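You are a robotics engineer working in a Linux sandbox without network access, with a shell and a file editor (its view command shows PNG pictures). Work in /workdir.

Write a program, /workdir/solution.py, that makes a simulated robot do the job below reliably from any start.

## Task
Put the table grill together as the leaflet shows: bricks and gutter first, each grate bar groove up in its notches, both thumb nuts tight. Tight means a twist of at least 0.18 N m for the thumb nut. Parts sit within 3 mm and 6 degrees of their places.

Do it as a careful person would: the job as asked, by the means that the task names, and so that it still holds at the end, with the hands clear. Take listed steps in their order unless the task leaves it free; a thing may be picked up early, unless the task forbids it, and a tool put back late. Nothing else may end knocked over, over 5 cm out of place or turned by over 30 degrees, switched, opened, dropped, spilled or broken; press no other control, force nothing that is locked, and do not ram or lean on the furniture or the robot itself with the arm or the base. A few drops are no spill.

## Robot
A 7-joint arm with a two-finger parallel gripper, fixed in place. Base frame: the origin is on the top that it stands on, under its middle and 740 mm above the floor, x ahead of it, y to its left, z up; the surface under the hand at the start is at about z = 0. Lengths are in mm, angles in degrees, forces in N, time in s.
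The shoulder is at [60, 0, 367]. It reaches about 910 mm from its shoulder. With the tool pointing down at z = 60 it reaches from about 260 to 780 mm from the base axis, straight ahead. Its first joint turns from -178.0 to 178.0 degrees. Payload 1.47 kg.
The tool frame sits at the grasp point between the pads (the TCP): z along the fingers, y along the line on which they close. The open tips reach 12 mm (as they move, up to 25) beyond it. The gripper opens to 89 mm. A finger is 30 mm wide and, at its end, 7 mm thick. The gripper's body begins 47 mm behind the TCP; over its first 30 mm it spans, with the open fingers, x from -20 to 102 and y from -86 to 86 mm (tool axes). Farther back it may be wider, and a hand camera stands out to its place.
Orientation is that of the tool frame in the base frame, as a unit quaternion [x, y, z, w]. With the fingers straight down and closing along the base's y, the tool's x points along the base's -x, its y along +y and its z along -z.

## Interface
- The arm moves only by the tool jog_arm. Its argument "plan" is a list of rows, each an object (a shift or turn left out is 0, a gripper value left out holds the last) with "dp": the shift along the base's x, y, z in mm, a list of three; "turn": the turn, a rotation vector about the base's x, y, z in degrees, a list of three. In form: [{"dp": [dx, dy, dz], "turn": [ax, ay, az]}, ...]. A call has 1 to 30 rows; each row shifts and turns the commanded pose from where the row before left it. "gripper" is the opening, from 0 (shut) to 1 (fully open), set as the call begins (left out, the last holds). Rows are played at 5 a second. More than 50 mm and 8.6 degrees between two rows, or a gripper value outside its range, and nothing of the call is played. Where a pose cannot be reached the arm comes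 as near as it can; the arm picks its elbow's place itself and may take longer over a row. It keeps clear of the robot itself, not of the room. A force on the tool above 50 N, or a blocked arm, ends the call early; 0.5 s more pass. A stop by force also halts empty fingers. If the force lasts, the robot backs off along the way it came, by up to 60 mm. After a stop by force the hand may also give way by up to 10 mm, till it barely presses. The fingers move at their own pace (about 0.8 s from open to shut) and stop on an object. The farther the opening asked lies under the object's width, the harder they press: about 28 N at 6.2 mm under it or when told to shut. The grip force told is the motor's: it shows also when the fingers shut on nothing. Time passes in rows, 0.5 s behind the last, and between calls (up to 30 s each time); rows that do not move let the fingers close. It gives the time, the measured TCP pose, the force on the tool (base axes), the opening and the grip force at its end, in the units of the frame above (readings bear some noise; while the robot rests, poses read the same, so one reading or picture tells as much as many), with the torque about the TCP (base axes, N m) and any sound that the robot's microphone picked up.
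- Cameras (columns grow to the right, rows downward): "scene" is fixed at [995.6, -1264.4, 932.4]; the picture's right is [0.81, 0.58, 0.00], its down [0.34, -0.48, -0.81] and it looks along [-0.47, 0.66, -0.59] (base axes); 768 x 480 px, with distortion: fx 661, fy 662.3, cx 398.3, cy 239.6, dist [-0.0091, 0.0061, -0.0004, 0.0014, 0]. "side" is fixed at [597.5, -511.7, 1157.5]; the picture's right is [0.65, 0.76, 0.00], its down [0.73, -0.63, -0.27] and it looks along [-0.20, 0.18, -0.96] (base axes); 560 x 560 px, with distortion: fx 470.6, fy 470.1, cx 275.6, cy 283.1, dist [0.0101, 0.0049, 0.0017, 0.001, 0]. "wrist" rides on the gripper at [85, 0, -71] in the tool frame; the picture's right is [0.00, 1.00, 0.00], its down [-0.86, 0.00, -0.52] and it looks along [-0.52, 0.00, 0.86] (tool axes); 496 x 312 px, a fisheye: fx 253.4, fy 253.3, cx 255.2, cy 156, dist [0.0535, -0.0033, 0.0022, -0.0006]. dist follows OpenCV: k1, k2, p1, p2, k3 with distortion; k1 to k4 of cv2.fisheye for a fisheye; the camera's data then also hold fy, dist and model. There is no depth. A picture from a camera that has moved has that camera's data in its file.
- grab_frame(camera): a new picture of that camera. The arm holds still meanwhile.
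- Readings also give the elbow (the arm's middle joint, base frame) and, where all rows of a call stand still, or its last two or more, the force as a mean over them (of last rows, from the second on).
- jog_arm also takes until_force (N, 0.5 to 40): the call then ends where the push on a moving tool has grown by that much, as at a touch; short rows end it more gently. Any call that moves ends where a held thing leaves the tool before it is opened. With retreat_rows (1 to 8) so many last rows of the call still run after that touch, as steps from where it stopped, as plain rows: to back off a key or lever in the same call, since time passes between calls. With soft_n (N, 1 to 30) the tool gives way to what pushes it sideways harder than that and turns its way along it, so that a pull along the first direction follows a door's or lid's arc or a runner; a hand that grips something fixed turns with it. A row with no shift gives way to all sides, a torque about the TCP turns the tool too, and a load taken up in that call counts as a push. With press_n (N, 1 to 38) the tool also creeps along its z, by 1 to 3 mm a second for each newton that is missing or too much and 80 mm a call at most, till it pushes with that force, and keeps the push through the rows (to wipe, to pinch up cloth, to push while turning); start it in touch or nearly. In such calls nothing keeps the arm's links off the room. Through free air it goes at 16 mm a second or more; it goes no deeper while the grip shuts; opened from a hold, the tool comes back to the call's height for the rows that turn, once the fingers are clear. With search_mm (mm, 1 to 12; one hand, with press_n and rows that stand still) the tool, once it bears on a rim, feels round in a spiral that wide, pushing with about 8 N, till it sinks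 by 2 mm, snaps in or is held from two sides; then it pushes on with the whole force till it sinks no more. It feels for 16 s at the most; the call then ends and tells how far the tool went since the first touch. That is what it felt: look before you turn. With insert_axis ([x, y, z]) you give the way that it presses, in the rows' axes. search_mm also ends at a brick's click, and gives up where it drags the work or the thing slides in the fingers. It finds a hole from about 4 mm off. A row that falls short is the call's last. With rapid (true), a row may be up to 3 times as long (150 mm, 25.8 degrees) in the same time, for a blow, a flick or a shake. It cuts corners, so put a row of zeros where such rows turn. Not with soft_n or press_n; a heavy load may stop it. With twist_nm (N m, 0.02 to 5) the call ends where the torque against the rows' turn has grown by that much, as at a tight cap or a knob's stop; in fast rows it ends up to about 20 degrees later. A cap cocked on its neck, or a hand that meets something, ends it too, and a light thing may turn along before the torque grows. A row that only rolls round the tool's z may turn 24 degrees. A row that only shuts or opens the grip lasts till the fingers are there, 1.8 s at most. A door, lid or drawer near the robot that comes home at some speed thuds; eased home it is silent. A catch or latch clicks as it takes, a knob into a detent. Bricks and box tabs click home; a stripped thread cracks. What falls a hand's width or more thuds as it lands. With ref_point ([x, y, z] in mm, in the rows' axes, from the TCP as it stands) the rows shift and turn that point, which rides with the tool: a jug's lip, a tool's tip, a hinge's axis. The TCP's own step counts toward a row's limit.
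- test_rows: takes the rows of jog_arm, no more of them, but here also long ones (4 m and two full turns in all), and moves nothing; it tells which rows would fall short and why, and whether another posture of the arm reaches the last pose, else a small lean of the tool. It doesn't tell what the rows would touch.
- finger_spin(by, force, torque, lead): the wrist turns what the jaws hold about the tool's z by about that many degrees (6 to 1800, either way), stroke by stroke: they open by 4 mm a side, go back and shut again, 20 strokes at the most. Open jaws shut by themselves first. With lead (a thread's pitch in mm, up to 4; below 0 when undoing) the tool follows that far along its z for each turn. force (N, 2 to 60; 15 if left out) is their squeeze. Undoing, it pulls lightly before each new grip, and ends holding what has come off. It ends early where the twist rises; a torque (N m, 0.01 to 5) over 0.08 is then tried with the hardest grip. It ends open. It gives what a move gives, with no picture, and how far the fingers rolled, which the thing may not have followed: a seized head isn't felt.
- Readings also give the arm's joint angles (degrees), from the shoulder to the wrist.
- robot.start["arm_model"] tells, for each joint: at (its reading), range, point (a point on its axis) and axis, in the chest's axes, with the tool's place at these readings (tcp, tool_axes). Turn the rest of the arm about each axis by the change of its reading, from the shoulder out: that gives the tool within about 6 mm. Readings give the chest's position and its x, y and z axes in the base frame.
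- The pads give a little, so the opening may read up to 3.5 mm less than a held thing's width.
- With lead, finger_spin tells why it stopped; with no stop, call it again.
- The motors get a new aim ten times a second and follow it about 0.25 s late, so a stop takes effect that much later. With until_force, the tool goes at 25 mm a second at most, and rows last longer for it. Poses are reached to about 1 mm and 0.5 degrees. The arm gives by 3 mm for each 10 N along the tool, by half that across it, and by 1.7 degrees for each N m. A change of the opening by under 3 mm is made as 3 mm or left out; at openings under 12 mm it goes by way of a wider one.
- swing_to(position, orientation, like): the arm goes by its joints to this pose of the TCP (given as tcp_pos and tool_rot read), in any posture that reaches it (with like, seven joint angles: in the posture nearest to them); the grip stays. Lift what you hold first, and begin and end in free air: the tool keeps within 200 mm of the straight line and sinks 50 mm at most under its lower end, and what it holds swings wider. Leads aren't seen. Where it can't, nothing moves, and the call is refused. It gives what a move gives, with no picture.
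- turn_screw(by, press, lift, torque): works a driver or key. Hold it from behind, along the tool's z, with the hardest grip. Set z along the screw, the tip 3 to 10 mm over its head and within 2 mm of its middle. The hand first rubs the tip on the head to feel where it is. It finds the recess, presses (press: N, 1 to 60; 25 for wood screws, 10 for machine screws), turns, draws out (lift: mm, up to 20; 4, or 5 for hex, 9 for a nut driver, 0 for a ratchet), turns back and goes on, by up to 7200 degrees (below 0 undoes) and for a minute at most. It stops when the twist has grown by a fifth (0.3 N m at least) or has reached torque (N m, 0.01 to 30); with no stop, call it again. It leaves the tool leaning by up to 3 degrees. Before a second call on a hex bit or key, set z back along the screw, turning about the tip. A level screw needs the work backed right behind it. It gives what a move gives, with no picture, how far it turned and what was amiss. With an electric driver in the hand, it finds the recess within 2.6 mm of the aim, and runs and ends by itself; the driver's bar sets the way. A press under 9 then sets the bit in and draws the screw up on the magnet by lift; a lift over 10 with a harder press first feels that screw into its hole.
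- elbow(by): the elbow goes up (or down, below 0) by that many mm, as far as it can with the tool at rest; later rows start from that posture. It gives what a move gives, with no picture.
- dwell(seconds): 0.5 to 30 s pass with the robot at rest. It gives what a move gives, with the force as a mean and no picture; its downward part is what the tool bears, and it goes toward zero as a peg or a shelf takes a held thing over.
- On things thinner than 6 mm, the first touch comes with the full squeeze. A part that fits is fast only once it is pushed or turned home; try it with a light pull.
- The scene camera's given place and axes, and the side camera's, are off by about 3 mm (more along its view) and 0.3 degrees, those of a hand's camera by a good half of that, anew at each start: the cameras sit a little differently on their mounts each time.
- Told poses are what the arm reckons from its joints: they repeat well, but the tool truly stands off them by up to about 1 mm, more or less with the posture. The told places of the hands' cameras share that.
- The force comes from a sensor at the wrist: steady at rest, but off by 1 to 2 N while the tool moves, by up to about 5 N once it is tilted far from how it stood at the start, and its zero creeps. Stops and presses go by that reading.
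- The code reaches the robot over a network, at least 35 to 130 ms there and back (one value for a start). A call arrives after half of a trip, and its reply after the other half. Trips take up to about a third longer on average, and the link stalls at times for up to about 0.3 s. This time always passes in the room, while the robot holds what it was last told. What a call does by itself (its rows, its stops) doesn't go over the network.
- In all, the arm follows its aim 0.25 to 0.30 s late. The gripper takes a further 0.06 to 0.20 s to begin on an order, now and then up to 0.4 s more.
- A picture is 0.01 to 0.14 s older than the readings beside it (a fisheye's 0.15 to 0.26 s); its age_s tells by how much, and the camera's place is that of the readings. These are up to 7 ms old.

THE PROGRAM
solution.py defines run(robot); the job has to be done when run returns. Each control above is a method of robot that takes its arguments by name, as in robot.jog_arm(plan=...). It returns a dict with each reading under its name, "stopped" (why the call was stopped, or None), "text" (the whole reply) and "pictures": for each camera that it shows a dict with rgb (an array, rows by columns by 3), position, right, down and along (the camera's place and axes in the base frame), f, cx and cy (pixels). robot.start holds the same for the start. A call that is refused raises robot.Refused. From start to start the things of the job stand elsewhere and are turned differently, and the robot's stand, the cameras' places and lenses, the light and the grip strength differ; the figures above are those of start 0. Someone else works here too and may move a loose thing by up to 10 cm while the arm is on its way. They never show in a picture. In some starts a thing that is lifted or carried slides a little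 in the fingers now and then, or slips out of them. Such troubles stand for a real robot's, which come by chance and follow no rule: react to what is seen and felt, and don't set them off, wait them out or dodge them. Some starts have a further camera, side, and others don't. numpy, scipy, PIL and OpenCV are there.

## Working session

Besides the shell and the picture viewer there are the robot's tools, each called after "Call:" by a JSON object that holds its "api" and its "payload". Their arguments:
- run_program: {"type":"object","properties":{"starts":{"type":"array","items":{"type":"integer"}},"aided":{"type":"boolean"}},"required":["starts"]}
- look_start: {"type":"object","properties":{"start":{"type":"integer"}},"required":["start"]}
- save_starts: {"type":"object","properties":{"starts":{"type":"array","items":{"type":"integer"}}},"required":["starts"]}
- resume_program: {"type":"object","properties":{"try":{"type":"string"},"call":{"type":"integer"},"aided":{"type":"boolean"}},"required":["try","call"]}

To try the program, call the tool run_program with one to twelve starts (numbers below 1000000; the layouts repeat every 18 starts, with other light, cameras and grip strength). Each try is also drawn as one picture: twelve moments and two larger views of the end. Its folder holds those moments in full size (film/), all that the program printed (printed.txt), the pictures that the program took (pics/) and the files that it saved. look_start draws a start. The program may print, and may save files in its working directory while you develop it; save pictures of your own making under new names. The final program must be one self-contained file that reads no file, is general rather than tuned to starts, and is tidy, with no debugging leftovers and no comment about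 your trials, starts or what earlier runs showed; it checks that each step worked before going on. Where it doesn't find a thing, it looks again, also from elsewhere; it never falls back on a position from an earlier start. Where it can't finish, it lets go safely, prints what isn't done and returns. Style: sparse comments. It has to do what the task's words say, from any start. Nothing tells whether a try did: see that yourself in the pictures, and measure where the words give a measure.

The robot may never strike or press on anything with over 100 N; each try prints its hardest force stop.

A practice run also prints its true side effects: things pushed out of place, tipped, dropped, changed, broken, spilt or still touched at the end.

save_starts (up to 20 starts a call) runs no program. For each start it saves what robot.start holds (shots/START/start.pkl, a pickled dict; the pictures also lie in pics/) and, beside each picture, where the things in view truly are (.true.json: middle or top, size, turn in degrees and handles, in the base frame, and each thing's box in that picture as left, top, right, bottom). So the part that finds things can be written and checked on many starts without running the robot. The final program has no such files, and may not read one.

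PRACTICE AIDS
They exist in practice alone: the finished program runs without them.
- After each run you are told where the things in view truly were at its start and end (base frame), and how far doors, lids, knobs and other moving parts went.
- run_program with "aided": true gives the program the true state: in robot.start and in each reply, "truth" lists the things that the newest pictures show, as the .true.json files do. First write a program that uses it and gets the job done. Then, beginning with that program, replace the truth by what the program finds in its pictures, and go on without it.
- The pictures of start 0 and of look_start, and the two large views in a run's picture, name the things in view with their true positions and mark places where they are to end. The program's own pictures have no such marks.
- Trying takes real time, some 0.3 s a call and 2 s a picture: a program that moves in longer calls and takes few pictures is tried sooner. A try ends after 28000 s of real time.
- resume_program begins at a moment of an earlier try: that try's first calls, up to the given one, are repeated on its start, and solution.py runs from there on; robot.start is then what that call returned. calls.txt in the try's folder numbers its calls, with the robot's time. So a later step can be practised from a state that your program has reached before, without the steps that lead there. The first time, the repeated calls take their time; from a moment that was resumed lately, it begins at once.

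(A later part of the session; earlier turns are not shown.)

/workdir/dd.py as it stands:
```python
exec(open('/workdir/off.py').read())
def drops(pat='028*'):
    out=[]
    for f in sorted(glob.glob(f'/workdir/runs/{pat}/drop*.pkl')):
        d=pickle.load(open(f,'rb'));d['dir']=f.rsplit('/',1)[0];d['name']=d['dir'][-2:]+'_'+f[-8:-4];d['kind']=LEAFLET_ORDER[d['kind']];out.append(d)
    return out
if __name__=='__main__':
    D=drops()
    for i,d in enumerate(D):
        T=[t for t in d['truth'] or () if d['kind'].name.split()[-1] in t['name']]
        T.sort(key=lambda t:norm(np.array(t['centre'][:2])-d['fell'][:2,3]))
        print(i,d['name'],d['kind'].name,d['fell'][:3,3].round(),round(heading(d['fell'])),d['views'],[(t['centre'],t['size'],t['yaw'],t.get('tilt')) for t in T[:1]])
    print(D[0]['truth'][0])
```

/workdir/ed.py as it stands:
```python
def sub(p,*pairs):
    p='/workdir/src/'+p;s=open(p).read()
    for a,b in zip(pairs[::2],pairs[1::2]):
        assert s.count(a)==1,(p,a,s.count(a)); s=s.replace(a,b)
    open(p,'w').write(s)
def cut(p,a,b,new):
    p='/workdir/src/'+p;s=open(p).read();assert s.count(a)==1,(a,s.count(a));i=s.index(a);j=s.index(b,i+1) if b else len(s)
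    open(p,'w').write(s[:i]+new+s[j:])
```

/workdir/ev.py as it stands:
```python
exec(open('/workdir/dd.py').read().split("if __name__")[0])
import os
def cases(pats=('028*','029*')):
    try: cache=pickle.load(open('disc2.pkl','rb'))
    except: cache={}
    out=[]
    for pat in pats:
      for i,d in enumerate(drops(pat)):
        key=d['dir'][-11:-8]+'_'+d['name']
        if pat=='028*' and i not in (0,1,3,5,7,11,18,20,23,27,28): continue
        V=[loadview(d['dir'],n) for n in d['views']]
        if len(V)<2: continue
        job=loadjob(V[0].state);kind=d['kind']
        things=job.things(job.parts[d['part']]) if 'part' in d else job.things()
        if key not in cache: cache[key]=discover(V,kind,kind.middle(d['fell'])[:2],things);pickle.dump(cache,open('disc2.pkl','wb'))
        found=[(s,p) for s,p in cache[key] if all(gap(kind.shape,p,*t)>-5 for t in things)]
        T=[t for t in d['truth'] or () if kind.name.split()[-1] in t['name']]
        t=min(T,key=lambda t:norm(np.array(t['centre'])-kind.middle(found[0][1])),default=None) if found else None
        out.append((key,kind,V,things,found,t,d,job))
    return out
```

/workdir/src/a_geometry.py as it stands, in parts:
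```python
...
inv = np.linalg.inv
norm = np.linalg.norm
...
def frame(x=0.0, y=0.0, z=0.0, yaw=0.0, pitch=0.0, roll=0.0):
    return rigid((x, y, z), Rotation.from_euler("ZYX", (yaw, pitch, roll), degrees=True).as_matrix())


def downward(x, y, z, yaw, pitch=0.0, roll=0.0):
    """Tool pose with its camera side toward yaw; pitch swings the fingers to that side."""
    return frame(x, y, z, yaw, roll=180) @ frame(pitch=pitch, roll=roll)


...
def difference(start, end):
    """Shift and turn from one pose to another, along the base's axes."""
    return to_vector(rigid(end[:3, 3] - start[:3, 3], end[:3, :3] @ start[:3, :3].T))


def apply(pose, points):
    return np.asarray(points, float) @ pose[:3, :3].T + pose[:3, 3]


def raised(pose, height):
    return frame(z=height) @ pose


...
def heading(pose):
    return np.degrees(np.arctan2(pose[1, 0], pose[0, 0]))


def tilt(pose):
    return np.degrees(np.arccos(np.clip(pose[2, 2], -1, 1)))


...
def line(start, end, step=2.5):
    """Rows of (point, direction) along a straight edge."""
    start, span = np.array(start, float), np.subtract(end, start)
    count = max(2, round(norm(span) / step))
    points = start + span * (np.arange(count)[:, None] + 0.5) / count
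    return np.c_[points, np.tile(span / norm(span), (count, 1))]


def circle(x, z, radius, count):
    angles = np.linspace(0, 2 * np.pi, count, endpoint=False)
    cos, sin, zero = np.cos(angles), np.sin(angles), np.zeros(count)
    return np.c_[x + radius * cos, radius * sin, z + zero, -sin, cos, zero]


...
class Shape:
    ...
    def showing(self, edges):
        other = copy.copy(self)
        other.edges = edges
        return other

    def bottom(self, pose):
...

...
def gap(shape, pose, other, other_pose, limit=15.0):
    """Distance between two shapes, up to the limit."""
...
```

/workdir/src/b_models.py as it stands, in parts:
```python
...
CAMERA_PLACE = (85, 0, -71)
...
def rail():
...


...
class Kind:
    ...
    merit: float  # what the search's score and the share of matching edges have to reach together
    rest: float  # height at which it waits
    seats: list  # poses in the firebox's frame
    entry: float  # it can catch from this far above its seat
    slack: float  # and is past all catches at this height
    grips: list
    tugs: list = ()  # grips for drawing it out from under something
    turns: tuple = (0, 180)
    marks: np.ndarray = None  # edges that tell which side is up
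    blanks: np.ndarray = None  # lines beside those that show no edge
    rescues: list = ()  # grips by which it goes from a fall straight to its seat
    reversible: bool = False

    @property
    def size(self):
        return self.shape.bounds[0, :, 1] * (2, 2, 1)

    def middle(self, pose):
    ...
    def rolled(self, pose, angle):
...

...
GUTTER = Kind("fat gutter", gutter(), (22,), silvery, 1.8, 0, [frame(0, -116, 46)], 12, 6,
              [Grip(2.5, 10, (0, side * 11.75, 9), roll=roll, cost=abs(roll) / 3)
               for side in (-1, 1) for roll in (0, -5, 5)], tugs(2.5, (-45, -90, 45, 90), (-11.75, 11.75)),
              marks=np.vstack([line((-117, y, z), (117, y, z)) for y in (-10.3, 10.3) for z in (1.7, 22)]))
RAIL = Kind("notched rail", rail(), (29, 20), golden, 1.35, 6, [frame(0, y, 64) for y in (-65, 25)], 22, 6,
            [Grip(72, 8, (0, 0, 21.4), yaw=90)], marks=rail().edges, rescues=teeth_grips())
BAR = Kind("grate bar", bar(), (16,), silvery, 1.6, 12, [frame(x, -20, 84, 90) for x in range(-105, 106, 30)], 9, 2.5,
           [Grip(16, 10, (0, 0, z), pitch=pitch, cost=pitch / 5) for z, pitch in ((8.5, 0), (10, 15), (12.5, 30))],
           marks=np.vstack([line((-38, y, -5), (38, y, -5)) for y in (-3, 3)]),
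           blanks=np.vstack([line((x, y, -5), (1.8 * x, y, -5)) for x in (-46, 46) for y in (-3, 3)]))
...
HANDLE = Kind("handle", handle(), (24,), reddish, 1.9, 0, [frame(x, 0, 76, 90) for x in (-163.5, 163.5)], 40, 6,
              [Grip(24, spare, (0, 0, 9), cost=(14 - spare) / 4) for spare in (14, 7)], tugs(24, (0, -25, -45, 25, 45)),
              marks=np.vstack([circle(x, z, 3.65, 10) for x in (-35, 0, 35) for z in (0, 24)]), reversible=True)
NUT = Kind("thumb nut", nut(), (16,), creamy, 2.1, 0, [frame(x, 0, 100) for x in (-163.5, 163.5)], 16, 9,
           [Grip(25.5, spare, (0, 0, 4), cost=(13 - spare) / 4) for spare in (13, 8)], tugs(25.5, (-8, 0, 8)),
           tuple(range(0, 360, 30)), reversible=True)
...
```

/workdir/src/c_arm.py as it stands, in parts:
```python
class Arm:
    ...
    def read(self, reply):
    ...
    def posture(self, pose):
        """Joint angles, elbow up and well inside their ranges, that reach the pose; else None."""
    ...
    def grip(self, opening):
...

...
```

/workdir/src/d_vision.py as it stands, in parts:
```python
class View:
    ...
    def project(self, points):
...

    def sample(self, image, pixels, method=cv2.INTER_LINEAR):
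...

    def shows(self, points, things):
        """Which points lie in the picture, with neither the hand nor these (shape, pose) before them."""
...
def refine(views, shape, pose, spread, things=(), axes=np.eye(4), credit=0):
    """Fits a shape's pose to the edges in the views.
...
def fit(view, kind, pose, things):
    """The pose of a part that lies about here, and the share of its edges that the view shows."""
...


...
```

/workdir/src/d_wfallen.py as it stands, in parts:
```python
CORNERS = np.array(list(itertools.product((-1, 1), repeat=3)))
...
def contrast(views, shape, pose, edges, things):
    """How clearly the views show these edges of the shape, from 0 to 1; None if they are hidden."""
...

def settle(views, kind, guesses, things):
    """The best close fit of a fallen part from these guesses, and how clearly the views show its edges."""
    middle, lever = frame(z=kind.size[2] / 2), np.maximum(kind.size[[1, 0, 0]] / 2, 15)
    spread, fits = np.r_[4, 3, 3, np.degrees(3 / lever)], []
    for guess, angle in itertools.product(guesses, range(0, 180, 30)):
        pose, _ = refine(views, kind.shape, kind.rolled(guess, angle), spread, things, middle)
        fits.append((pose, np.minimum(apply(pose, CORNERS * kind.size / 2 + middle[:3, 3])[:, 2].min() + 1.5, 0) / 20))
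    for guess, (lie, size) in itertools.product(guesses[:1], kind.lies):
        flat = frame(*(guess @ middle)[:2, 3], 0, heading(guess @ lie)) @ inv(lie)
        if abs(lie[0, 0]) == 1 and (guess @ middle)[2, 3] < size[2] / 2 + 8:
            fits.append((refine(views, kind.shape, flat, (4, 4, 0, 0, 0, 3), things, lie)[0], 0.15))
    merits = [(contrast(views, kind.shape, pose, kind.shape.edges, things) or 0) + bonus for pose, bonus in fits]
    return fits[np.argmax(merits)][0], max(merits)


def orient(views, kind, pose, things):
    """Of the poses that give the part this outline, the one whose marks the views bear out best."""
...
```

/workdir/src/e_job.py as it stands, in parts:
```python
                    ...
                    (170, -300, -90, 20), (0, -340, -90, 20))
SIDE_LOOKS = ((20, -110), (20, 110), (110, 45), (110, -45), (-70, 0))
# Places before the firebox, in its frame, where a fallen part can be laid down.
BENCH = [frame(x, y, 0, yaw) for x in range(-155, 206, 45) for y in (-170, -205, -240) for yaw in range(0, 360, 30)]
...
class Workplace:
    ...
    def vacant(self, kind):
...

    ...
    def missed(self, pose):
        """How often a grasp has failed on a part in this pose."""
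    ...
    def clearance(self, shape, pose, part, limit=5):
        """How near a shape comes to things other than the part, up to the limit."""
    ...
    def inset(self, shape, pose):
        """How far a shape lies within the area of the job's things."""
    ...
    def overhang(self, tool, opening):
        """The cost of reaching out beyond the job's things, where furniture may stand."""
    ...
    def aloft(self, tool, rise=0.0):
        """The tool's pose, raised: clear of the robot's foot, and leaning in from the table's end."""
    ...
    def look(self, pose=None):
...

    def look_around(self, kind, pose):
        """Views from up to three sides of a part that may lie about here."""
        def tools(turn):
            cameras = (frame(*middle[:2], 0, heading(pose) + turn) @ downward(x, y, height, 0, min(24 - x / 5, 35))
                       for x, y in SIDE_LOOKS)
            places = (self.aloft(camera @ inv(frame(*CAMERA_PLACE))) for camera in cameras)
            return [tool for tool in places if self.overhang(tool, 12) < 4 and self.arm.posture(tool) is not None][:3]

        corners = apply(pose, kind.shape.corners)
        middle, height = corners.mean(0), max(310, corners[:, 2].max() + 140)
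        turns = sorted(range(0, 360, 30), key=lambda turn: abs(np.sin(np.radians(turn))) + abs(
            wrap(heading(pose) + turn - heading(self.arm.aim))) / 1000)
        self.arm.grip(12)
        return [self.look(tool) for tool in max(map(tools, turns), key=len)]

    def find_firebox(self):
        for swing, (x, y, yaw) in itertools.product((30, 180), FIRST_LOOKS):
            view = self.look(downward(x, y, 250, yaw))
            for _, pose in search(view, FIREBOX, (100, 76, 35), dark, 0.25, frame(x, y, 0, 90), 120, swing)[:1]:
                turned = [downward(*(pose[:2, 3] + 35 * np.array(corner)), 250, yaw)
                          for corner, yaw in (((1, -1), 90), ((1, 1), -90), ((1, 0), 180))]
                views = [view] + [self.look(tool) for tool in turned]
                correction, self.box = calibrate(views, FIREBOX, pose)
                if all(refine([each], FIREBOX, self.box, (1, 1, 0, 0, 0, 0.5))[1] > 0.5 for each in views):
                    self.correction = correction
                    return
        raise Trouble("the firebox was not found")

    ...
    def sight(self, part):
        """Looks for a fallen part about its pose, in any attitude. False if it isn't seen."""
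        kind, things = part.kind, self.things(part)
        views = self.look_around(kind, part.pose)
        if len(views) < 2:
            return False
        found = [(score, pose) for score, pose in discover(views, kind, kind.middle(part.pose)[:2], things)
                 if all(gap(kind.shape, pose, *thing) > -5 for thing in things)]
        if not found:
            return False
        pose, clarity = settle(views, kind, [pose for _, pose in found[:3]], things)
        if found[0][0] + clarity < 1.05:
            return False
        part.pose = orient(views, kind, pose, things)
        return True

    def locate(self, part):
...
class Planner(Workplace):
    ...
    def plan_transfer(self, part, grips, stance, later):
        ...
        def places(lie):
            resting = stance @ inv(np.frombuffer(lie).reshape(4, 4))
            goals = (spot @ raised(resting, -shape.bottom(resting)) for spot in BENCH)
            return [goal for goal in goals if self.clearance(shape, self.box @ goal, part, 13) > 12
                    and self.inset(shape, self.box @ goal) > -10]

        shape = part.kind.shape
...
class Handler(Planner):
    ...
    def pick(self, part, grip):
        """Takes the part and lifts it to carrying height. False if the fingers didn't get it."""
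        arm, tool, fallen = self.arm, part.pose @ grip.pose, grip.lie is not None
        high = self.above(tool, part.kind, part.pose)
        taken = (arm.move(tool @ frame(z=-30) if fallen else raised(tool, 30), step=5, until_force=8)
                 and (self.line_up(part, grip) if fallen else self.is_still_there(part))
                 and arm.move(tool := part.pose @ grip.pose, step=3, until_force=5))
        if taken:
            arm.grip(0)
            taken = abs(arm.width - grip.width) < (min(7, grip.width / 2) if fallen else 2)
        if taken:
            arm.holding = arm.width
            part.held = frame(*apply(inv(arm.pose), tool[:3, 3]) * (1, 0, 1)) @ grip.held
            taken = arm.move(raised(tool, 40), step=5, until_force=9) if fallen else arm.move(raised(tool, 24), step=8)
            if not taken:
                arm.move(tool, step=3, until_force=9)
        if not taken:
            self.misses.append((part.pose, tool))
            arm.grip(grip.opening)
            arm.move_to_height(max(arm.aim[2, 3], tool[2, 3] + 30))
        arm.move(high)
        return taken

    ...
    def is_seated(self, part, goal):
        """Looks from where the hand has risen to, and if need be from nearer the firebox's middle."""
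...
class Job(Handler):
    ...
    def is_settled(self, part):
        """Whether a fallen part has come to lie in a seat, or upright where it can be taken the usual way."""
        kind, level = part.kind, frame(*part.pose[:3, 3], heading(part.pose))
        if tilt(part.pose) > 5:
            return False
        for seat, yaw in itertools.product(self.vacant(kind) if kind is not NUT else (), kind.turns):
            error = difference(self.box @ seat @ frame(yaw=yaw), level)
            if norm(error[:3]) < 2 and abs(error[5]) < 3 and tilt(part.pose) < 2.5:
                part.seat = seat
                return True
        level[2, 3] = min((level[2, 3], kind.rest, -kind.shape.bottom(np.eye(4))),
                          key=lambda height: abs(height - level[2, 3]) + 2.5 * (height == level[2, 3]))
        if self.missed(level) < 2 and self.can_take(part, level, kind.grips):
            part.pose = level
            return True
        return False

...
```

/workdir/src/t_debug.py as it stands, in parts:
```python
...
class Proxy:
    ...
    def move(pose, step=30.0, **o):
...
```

View /workdir/v/a.png

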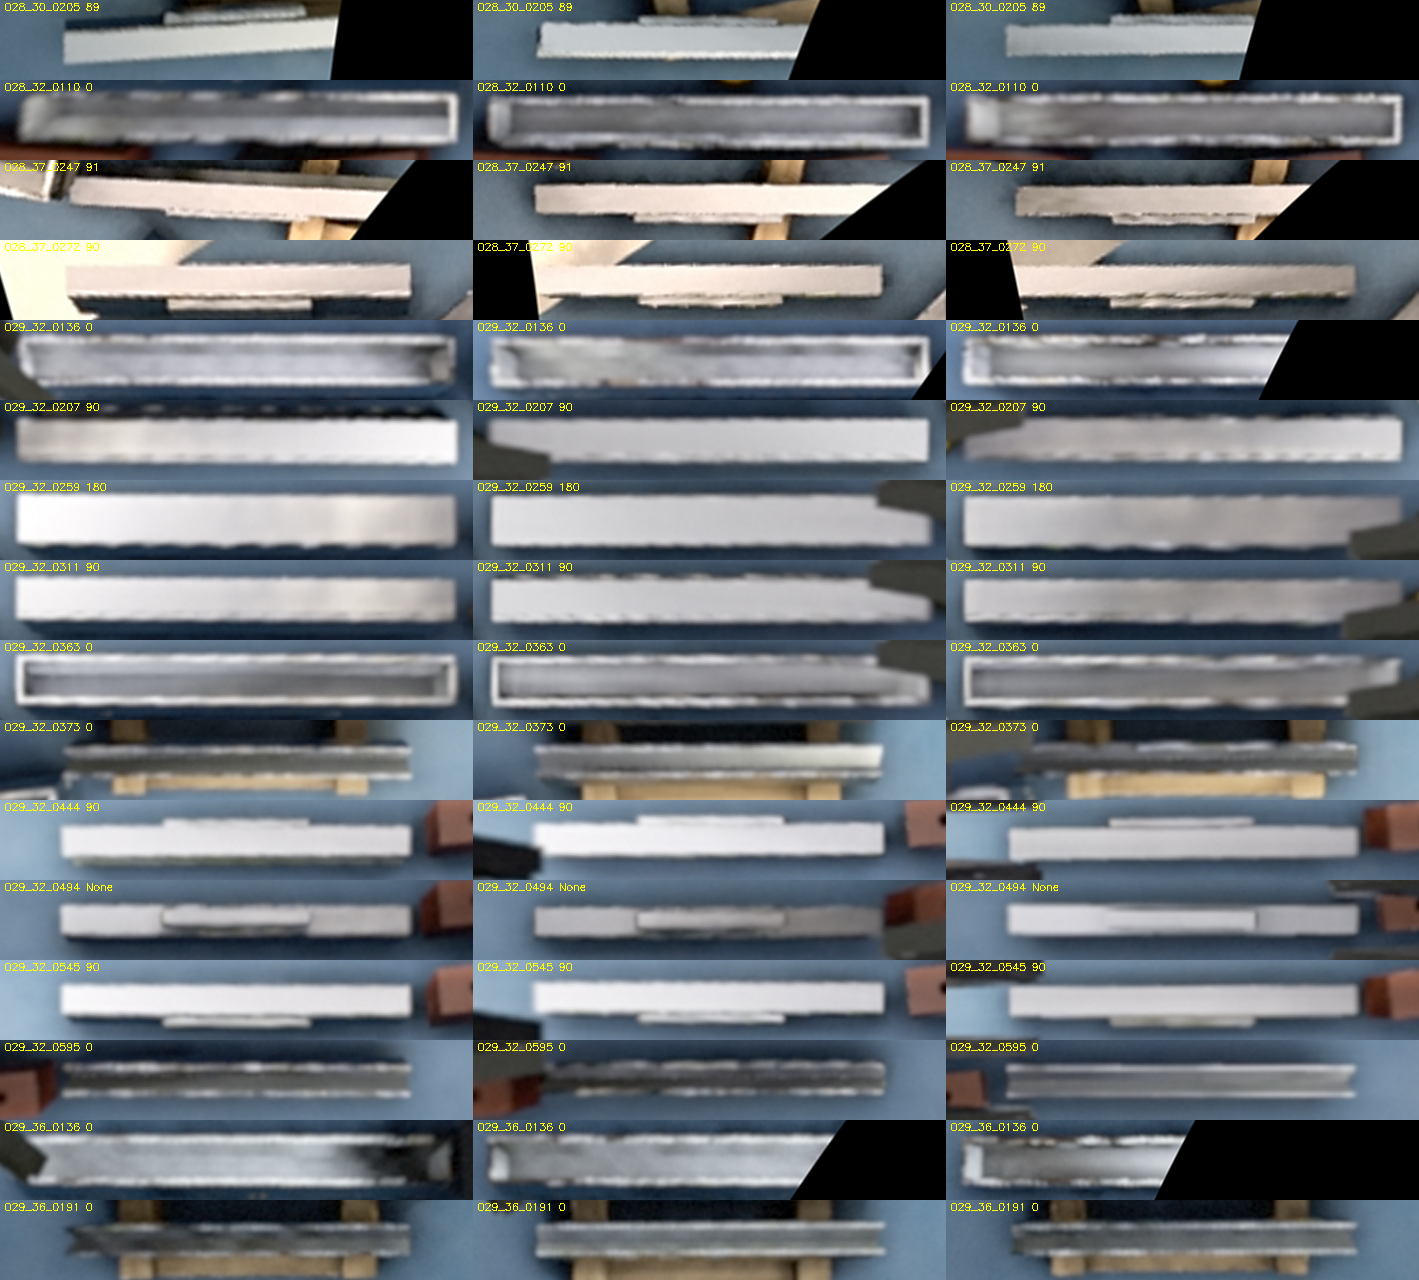

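```bash
cd /workdir && cat > t.py <<'E'
from ed import *
cut('d_wfallen.py','def settle(',None,'''def hollowness(views, kind, pose, things):
    """Up to 1 if the views show the part's top darker in the middle than at both rims; down to -1 if it is flat."""
    length, width, height = kind.size
    y, x = np.meshgrid(np.linspace(-1, 1, 21) * (width / 2 + 1), np.linspace(-0.45, 0.45, 30) * length)
    points, dips = apply(pose, np.dstack([x, y, np.full_like(x, height)])), []
    for view in views:
        _, aside, above = apply(inv(pose), view.camera[:3, 3])
        if above > abs(aside):
            grey = view.sample(view.image, view.project(points)).sum(2)[view.shows(points[:, 10], things)] + 30
            dips.extend(np.minimum(grey[:, :6].max(1), grey[:, -6:].max(1)) / grey[:, 5:-5].min(1) - 1)
    return np.percentile(dips, 40) if dips else None


def snap(views, kind, pose, things):
    """Fits a fallen part by its upper edges, as its sides may mirror the table. Returns the pose and its contrast."""
    middle, lever = frame(z=kind.size[2] / 2), np.maximum(kind.size[[1, 0, 0]] / 2, 15)
    edges = kind.shape.edges[(kind.shape.edges[:, :3] - middle[:3, 3])[:, 1:] @ pose[2, 1:3] > -3.5]
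    pose, _ = refine(views, kind.shape.showing(edges), pose, np.r_[4, 3, 3, np.degrees(3 / lever)], things, middle)
    depth = -apply(pose @ middle, CORNERS * kind.size / 2)[:, 2].min()
    return pose, (contrast(views, kind.shape, pose, edges, things) or 0) - max(depth - 2, 0) / 20


def settle(views, kind, guesses, things):
    """The pose of a fallen part that fits best from these guesses, rolled as its marks tell, and its contrast."""
    def merit(pose, fit):
        marks, blanks = (None if edges is None else contrast(views, kind.shape, pose, edges, things)
                         for edges in (kind.marks, kind.blanks))
        fit += 0.15 if marks is None else marks - (0.4 if blanks is None else blanks)
        return fit + (hollowness(views, kind, pose, things) if kind in (GUTTER, BAR) else 0)

    starts = (kind.rolled(guess, angle) for guess in guesses for angle in range(0, 180, 30))
    best, _ = max((snap(views, kind, start, things) for start in starts), key=lambda fit: fit[1])
    rolls = sorted((kind.rolled(best, angle) for angle in range(0, 360, 90)), key=tilt)
    fits = [snap(views, kind, pose, things) for pose in rolls[:2 if kind.reversible else 4]]
    return max(fits, key=lambda fit: merit(*fit))
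''')
E
python t.py; cat > t2.py <<'E'
exec(open('/workdir/ev.py').read())
for key,kind,V,things,found,t,d,job in cases():
    if kind not in (BAR,GUTTER,HANDLE): continue
    starts = (kind.rolled(guess, angle) for _,guess in found[:2] for angle in range(0, 180, 30))
    best, _ = max((snap(V, kind, start, things) for start in starts), key=lambda fit: fit[1])
    rolls = sorted((kind.rolled(best, angle) for angle in range(0, 360, 90)), key=tilt)
    f=lambda c:'  - ' if c is None else '%.2f'%c
    o=[]
    for p in rolls:
        p,c=snap(V,kind,p,things);o.append(f'{tilt(p):3.0f}: c{c:.2f} h{f(hollowness(V,kind,p,things))} m'+'/'.join(f(contrast(V,kind.shape,p,e,things)) for e in (kind.marks,kind.blanks) if e is not None))
    print(key[4:],kind.name[-3:],'%3s'%(t and t['tilt']),' | '.join(o))
E
python t2.py
```

```text
30_0149 ter 142  39: c0.80 h0.04 m0.41 |  56: c0.66 h0.00 m0.59 | 124: c0.66 h  -  m  -  | 141: c0.80 h  -  m  - 
30_0205 bar  89   7: c0.77 h0.00 m  - /  -  |  93: c0.79 h  -  m0.64/0.23 |  87: c0.79 h  -  m0.22/0.25 | 173: c0.79 h  -  m0.04/0.00
30_0255 bar  17  17: c0.71 h0.84 m  - /  -  |  94: c0.72 h  -  m0.07/0.11 |  86: c0.72 h  -  m0.17/0.13 | 163: c0.72 h  -  m0.18/0.18
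30_0355 bar  61  34: c0.62 h0.02 m0.93/0.87 |  66: c0.63 h0.00 m0.67/0.11 | 114: c0.62 h  -  m0.24/0.31 | 146: c0.62 h  -  m0.18/0.15
32_0110 ter   0   8: c0.52 h0.29 m0.35 |  91: c0.30 h  -  m0.43 |  90: c0.31 h  -  m  -  | 172: c0.52 h  -  m  - 
36_0117 ter  90  13: c0.65 h0.00 m0.34 |  87: c0.81 h  -  m0.71 |  92: c0.81 h  -  m0.54 | 167: c0.65 h  -  m  - 
37_0247 bar  91  12: c0.78 h0.01 m  - /  -  |  79: c0.82 h  -  m0.56/0.56 | 100: c0.81 h  -  m0.43/0.34 | 168: c0.81 h  -  m0.13/0.14
37_0272 bar  90   2: c0.85 h0.00 m  - /  -  |  88: c0.87 h  -  m0.57/0.42 |  92: c0.87 h  -  m0.51/0.24 | 178: c0.87 h  -  m0.26/0.14
32_0136 ter   0   5: c0.80 h0.25 m0.66 |  85: c0.69 h  -  m  -  |  95: c0.69 h  -  m0.46 | 175: c0.80 h  -  m  - 
32_0207 ter  90  12: c0.62 h0.00 m0.27 |  86: c0.82 h  -  m0.42 |  94: c0.82 h  -  m0.70 | 168: c0.62 h  -  m  - 
32_0259 ter 180   1: c0.80 h0.00 m0.01 |  88: c0.32 h  -  m0.07 |  92: c0.32 h  -  m0.51 | 179: c0.80 h  -  m  - 
32_0311 ter  90  14: c0.69 h0.00 m0.29 |  88: c0.88 h  -  m0.65 |  92: c0.88 h  -  m0.59 | 166: c0.69 h  -  m  - 
32_0363 ter   0   4: c0.83 h0.53 m0.66 |  86: c0.73 h  -  m0.65 |  94: c0.73 h  -  m0.42 | 176: c0.83 h  -  m  - 
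32_0373 bar   0   9: c0.66 h0.48 m  - /  -  |  81: c0.68 h  -  m0.31/0.37 |  99: c0.66 h  -  m0.01/0.04 | 171: c0.67 h  -  m0.32/0.34
32_0444 bar  90   3: c0.65 h0.00 m  - /  -  |  86: c0.68 h  -  m0.46/0.26 |  93: c0.67 h  -  m0.25/0.26 | 177: c0.67 h  -  m0.02/0.00
32_0494 bar None   1: c0.69 h0.00 m  - /  -  |  90: c0.75 h  -  m0.20/0.20 |  90: c0.75 h  -  m0.16/0.25 | 180: c0.74 h  -  m0.39/0.01
32_0545 bar  90   5: c0.64 h0.00 m  - /  -  |  84: c0.68 h  -  m0.38/0.36 |  94: c0.69 h  -  m0.54/0.23 | 176: c0.69 h  -  m0.00/0.00
32_0595 bar   0  14: c0.73 h0.40 m  - /  -  |  76: c0.75 h  -  m0.33/0.36 | 104: c0.74 h  -  m0.13/0.09 | 166: c0.74 h  -  m0.24/0.21
32_0605 dle None   3: c0.69 h0.03 m0.58 |  87: c0.74 h  -  m0.55 |  92: c0.69 h  -  m0.55 | 177: c0.72 h  -  m0.56
36_0136 ter   0   5: c0.80 h0.18 m0.63 |  87: c0.84 h  -  m  -  |  93: c0.84 h  -  m0.33 | 175: c0.80 h  -  m  - 
36_0191 bar   0  12: c0.73 h0.45 m  - /  -  |  78: c0.74 h  -  m0.52/0.51 | 102: c0.73 h  -  m0.03/0.07 | 167: c0.74 h  -  m0.07/0.11
```

```bash
cd /workdir && cat > t.py <<'E'
from ed import *
sub('d_wfallen.py','''"""Up to 1 if the views show the part's top darker in the middle than at both rims; down to -1 if it is flat."""
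    length, width, height = kind.size
''','''"""Above 0 if the views show the part's top darker in its hollows than at both rims; below 0 if it is flat."""
    _, width, height = kind.size
''','np.linspace(-0.45, 0.45, 30) * length)','kind.hollows)',
'return np.percentile(dips, 40) if dips else None','return np.clip(10 * np.percentile(dips, 40) - 0.9, -0.5, 0.5) if dips else 0',
'if kind in (GUTTER, BAR) else 0)','if kind.hollows else 0)','for angle in range(0, 180, 30))','for angle in range(0, 360, 30))')
sub('b_models.py','''    marks: np.ndarray = None  # edges that tell which side is up
''','''    hollows: range = ()  # places along its length where its top is hollow
    marks: np.ndarray = None  # edges that tell which side is up
''',', marks=rail().edges, rescues',', rescues',
'''              marks=np.vstack([circle(x, z, 3.65, 10) for x in (-35, 0, 35) for z in (0, 24)]), reversible=True)''','''              hollows=range(-35, 36, 35), reversible=True)''',
'''              marks=np.vstack([line((-117,''','''              hollows=range(-104, 105, 8),
              marks=np.vstack([line((-117,''','''           marks=np.vstack([line((-38,''','''           hollows=range(-87, 88, 6),
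           marks=np.vstack([line((-38,''')
cut('e_job.py','    def look_around(self, kind, pose):','    def find_firebox','''    def viewpoint(self, camera, target):
        """A pose of the tool that has the camera in this place and the target in the picture, if there is one."""
        for turn in sorted(range(-150, 181, 30), key=abs):
            yaw = heading(self.arm.aim) + turn
            ahead, _, up = apply(frame(yaw=-yaw), target - camera)
            pitch = 20 + np.degrees(np.arctan2(ahead, -up))
            tool = downward(*camera, yaw, pitch) @ inv(frame(*CAMERA_PLACE))
            if (-5 < pitch < 45 and np.allclose(self.aloft(tool), tool) and self.overhang(tool, 12) < 2
                    and self.arm.posture(tool) is not None):
                return tool
        return None

    def look_around(self, kind, pose):
        """Views from up to three sides of a part that may lie about here."""
        middle, views = kind.middle(pose), []
        height = max(300, apply(pose, kind.shape.corners)[:, 2].max() + 150)
        self.arm.grip(12)
        for across in (-115, 115, 0, -190, 190, -55, 55, -250, 250):
            cameras = (apply(frame(*middle[:2], height, heading(pose)), (along, across, 0)) for along in (0, -90, 90))
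            tools = (self.viewpoint(camera, middle) for camera in cameras)
            if len(views) < 3 and (tool := next((tool for tool in tools if tool is not None), None)) is not None:
                views.append(self.look(tool))
        return views

''')
sub('e_job.py','SIDE_LOOKS = ((20, -110), (20, 110), (110, 45), (110, -45), (-70, 0))\n','',
'''        pose, clarity = settle(views, kind, [pose for _, pose in found[:3]], things)
        if found[0][0] + clarity < 1.05:
            return False
        part.pose = orient(views, kind, pose, things)
        return True
''','''        pose, clarity = settle(views, kind, [pose for _, pose in found[:2]], things)
        if found[0][0] + clarity < 1.05:
            return False
        part.pose = pose
        return True
''',
'''            return [goal for goal in goals if self.clearance(shape, self.box @ goal, part, 13) > 12
                    and self.inset(shape, self.box @ goal) > -10]
''','''            return [goal for goal in goals if self.inset(shape, self.box @ goal) > -10
                    and all(self.clearance(shape, raised(self.box @ goal, z), part, 13) > 12 for z in (0, 30, 60))]
''',
'''                 and arm.move(tool := part.pose @ grip.pose, step=3, until_force=5))
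''','''                 and (arm.move(tool := part.pose @ grip.pose, step=3, until_force=5)
                      or fallen and norm(difference(arm.pose, tool)[:3]) < 3))
''')
cut('e_job.py','''        kind, level = part.kind, frame(*part.pose[:3, 3], heading(part.pose))''','''        if self.missed(level) < 2''','''        kind, middle = part.kind, part.kind.middle(part.pose)
        if abs(part.pose[2, 0]) > 0.06 or tilt(part.pose) > (22 if kind is BAR else 9):
            return False
        level = frame(*middle[:2], -kind.shape.bottom(np.eye(4)), heading(part.pose))
        for seat in self.vacant(kind):
            goal = min((seat @ frame(yaw=yaw) for yaw in kind.turns), key=lambda goal: norm(self.box @ goal - level))
            if kind is not NUT and norm(kind.middle(self.box @ goal) - middle) < 6 and self.is_seated(part, goal):
                part.seat = seat
                return True
        if kind.rescues or any(gap(kind.shape, level, *rack) < -1 for rack in self.racks):
            level[2, 3] = kind.rest
        if abs(kind.middle(level)[2] - middle[2]) > (7 if kind is BAR else 4):
            return False
''')
E
python t.py; sed -n '/def is_settled/,/def set_right/p' src/e_job.py; sed -n '/def is_seated/,/^class Job/p' src/e_job.py
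```

```text
    def is_settled(self, part):
        """Whether a fallen part has come to lie in a seat, or upright where it can be taken the usual way."""
        kind, middle = part.kind, part.kind.middle(part.pose)
        if abs(part.pose[2, 0]) > 0.06 or tilt(part.pose) > (22 if kind is BAR else 9):
            return False
        level = frame(*middle[:2], -kind.shape.bottom(np.eye(4)), heading(part.pose))
        for seat in self.vacant(kind):
            goal = min((seat @ frame(yaw=yaw) for yaw in kind.turns), key=lambda goal: norm(self.box @ goal - level))
            if kind is not NUT and norm(kind.middle(self.box @ goal) - middle) < 6 and self.is_seated(part, goal):
                part.seat = seat
                return True
        if kind.rescues or any(gap(kind.shape, level, *rack) < -1 for rack in self.racks):
            level[2, 3] = kind.rest
        if abs(kind.middle(level)[2] - middle[2]) > (7 if kind is BAR else 4):
            return False
        if self.missed(level) < 2 and self.can_take(part, level, kind.grips):
            part.pose = level
            return True
        return False

    def set_right(self, part, seat):
    def is_seated(self, part, goal):
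        """Looks from where the hand has risen to, and if need be from nearer the firebox's middle."""
        kind, target = part.kind, self.box @ goal
        tool = self.vantage(self.arm.aim, kind, target)
        for share_of_way in (0, 0.3):
            view = self.look(frame(*share_of_way * (self.box[:2, 3] - apply(tool, CAMERA_PLACE)[:2])) @ tool)
            part.pose, share = refine([view], kind.shape, target, (2, 2, 0.5, 0.2, 0.2, 1), self.things(part))
            if share > 0.4 and norm(difference(target, part.pose)[:3]) < 3:
                return True
        return False


class Job(Handler):
```

```bash
cd /workdir; ls; wc -l src/*; cat mk.sh; cat src/a_geometry.py
```

```text
ba.py
base.py
boxF.pkl
boxfit.pkl
boxfit_old.pkl
cal.pkl
cand.pkl
cand.py
cp.py
dbox.py
dd.py
dev.py
dimfit.py
disc.pkl
disc2.pkl
ed.py
ev.py
geo.py
he0.npy
ih.py
ih2.py
lg.py
mk.sh
mkx.sh
mont.py
off.py
pics
pl.py
rect.py
runs
seg.py
shots
sl.pkl
sl.py
slides.py
sm.py
solution.py
src
src_old020
src_old023
src_old025
src_old027
src_old028
start0
sv.py
t.py
t2.py
tr.py
up.py
v
  170 src/a_geometry.py
  235 src/b_models.py
   91 src/c_arm.py
  219 src/d_vision.py
  142 src/d_wfallen.py
  584 src/e_job.py
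  170 src/t_debug.py
   16 src/t_survey.py
    8 src/x1.py
 1635 total
#!/bin/bash
# mk.sh upto [resume state]
cd /workdir; cat src/[a-g]_*.py src/t_debug.py > solution.py; echo "UPTO=$1; RESUME='$2'; $3" >> solution.py; python -c "import ast;ast.parse(open('solution.py').read())"
"""Assembles the table grill, guided by the wrist camera and the wrist's force sensor."""
import copy
import functools
import itertools
from dataclasses import dataclass
from typing import Callable

import cv2
import numpy as np
from scipy.spatial.transform import Rotation

inv = np.linalg.inv
norm = np.linalg.norm


class Trouble(Exception):
    """A step cannot be done."""


class Lost(Trouble):
    """The held part has left the fingers."""


# Poses are 4 x 4 matrices, in mm and degrees.

def rigid(position, rotation):
    pose = np.tile(np.eye(4), np.shape(rotation)[:-2] + (1, 1))
    pose[..., :3, :3], pose[..., :3, 3] = rotation, position
    return pose


def frame(x=0.0, y=0.0, z=0.0, yaw=0.0, pitch=0.0, roll=0.0):
    return rigid((x, y, z), Rotation.from_euler("ZYX", (yaw, pitch, roll), degrees=True).as_matrix())


def downward(x, y, z, yaw, pitch=0.0, roll=0.0):
    """Tool pose with its camera side toward yaw; pitch swings the fingers to that side."""
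    return frame(x, y, z, yaw, roll=180) @ frame(pitch=pitch, roll=roll)


def from_vector(vector):
    return rigid(vector[..., :3], Rotation.from_rotvec(vector[..., 3:], degrees=True).as_matrix())


def to_vector(pose):
    return np.r_[pose[:3, 3], Rotation.from_matrix(pose[:3, :3]).as_rotvec(degrees=True)]


def difference(start, end):
    """Shift and turn from one pose to another, along the base's axes."""
    return to_vector(rigid(end[:3, 3] - start[:3, 3], end[:3, :3] @ start[:3, :3].T))


def apply(pose, points):
    return np.asarray(points, float) @ pose[:3, :3].T + pose[:3, 3]


def raised(pose, height):
    return frame(z=height) @ pose


def shift(length, bearing):
    return frame(*apply(frame(yaw=bearing), (length, 0, 0)))


def heading(pose):
    return np.degrees(np.arctan2(pose[1, 0], pose[0, 0]))


def tilt(pose):
    return np.degrees(np.arccos(np.clip(pose[2, 2], -1, 1)))


def wrap(angle):
    return (angle + 180) % 360 - 180


def cuboids(*rows, mirror=""):
    """Cuboids from rows (x0, x1, y0, y1, z0, z1), with their mirror images in the named axes."""
    boxes = np.array(rows, float).reshape(-1, 3, 2)
    for axis in map("xyz".index, mirror):
        images = boxes.copy()
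        images[:, axis] = -boxes[:, axis, ::-1]
        boxes = np.unique(np.vstack([boxes, images]), axis=0)
    return boxes


def distance(points, boxes):
    """Signed distance of each point from a union of cuboids."""
    out = np.abs(points[:, None] - boxes.mean(2)) - np.diff(boxes)[..., 0] / 2
    return (norm(np.maximum(out, 0), axis=2) + np.minimum(out.max(2), 0)).min(1)


def blocked(points, eye, boxes):
    """Which points are hidden from the eye by the cuboids."""
    rays = eye - points
    rays[np.abs(rays) < 1e-6] = 1e-6
    cuts = (boxes + (0.06, -0.06) - points[:, None, :, None]) / rays[:, None, :, None]
    enter, leave = cuts.min(3).max(2), cuts.max(3).min(2)
    return ((leave > enter) & (leave > 0) & (enter < 1)).any(1)


def line(start, end, step=2.5):
    """Rows of (point, direction) along a straight edge."""
    start, span = np.array(start, float), np.subtract(end, start)
    count = max(2, round(norm(span) / step))
    points = start + span * (np.arange(count)[:, None] + 0.5) / count
    return np.c_[points, np.tile(span / norm(span), (count, 1))]


def circle(x, z, radius, count):
    angles = np.linspace(0, 2 * np.pi, count, endpoint=False)
    cos, sin, zero = np.cos(angles), np.sin(angles), np.zeros(count)
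    return np.c_[x + radius * cos, radius * sin, z + zero, -sin, cos, zero]


def outline(boxes, step=2.5):
    """Rows of (point, direction) along the convex edges of a union of cuboids."""
    rows = []
    for box, axis, (i, j) in itertools.product(boxes, range(3), itertools.product((0, 1), repeat=2)):
        if box[axis, 1] - box[axis, 0] < 5:
            continue
        b, c = (axis + 1) % 3, (axis + 2) % 3
        ends = np.zeros((2, 3))
        ends[:, axis], ends[:, b], ends[:, c] = box[axis], box[b, i], box[c, j]
        edge = line(*ends, step)
        around = [p * np.eye(3)[b] + q * np.eye(3)[c] for p in (-0.1, 0.1) for q in (-0.1, 0.1)]
        filled = sum(distance(edge[:, :3] + shift, boxes) < 0 for shift in around)
        rows.append(edge[filled == 1])
    return np.vstack(rows)


class Shape:
    """A solid of cuboids and the edges that pictures show of it; `core` is what hides those."""

    def __init__(self, solid, edges=None, core=None):
        self.solid = solid
        self.core = solid if core is None else core
        self.edges = edges
        self.footprint = (self.core if self.core.any() else solid) * [[1], [1], [0]] + [[0, 0], [0, 0], [-99, 99]]
        self.skin = np.vstack([outline(solid, 5)[:, :3], solid.mean(2)])
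        self.bounds = np.stack([solid[:, :, 0].min(0), solid[:, :, 1].max(0)], 1)[None]
        self.corners = np.array(list(itertools.product(*self.bounds[0])))

    def showing(self, edges):
        other = copy.copy(self)
        other.edges = edges
        return other

    def bottom(self, pose):
        return apply(pose, self.skin)[:, 2].min()

    def cover(self):
        """Points that lie within the shape as seen from above, and points just around it."""
        x, y = np.meshgrid(*(np.arange(low - 10, high + 10.1, 2) for low, high in self.bounds[0, :2]))
        points = np.c_[x.ravel(), y.ravel(), np.zeros(x.size)]
        depth = distance(points, self.footprint)
        return points[depth < -0.9], points[(depth > 3.9) & (depth < 10)]


def gap(shape, pose, other, other_pose, limit=15.0):
    """Distance between two shapes, up to the limit."""
    least = limit
    for a, b, between in ((shape, other, inv(other_pose) @ pose), (other, shape, inv(pose) @ other_pose)):
        points = apply(between, a.skin)
        points = points[distance(points, b.bounds) < limit]
        if len(points):
            least = min(least, distance(points, b.solid).min())
    return least
```

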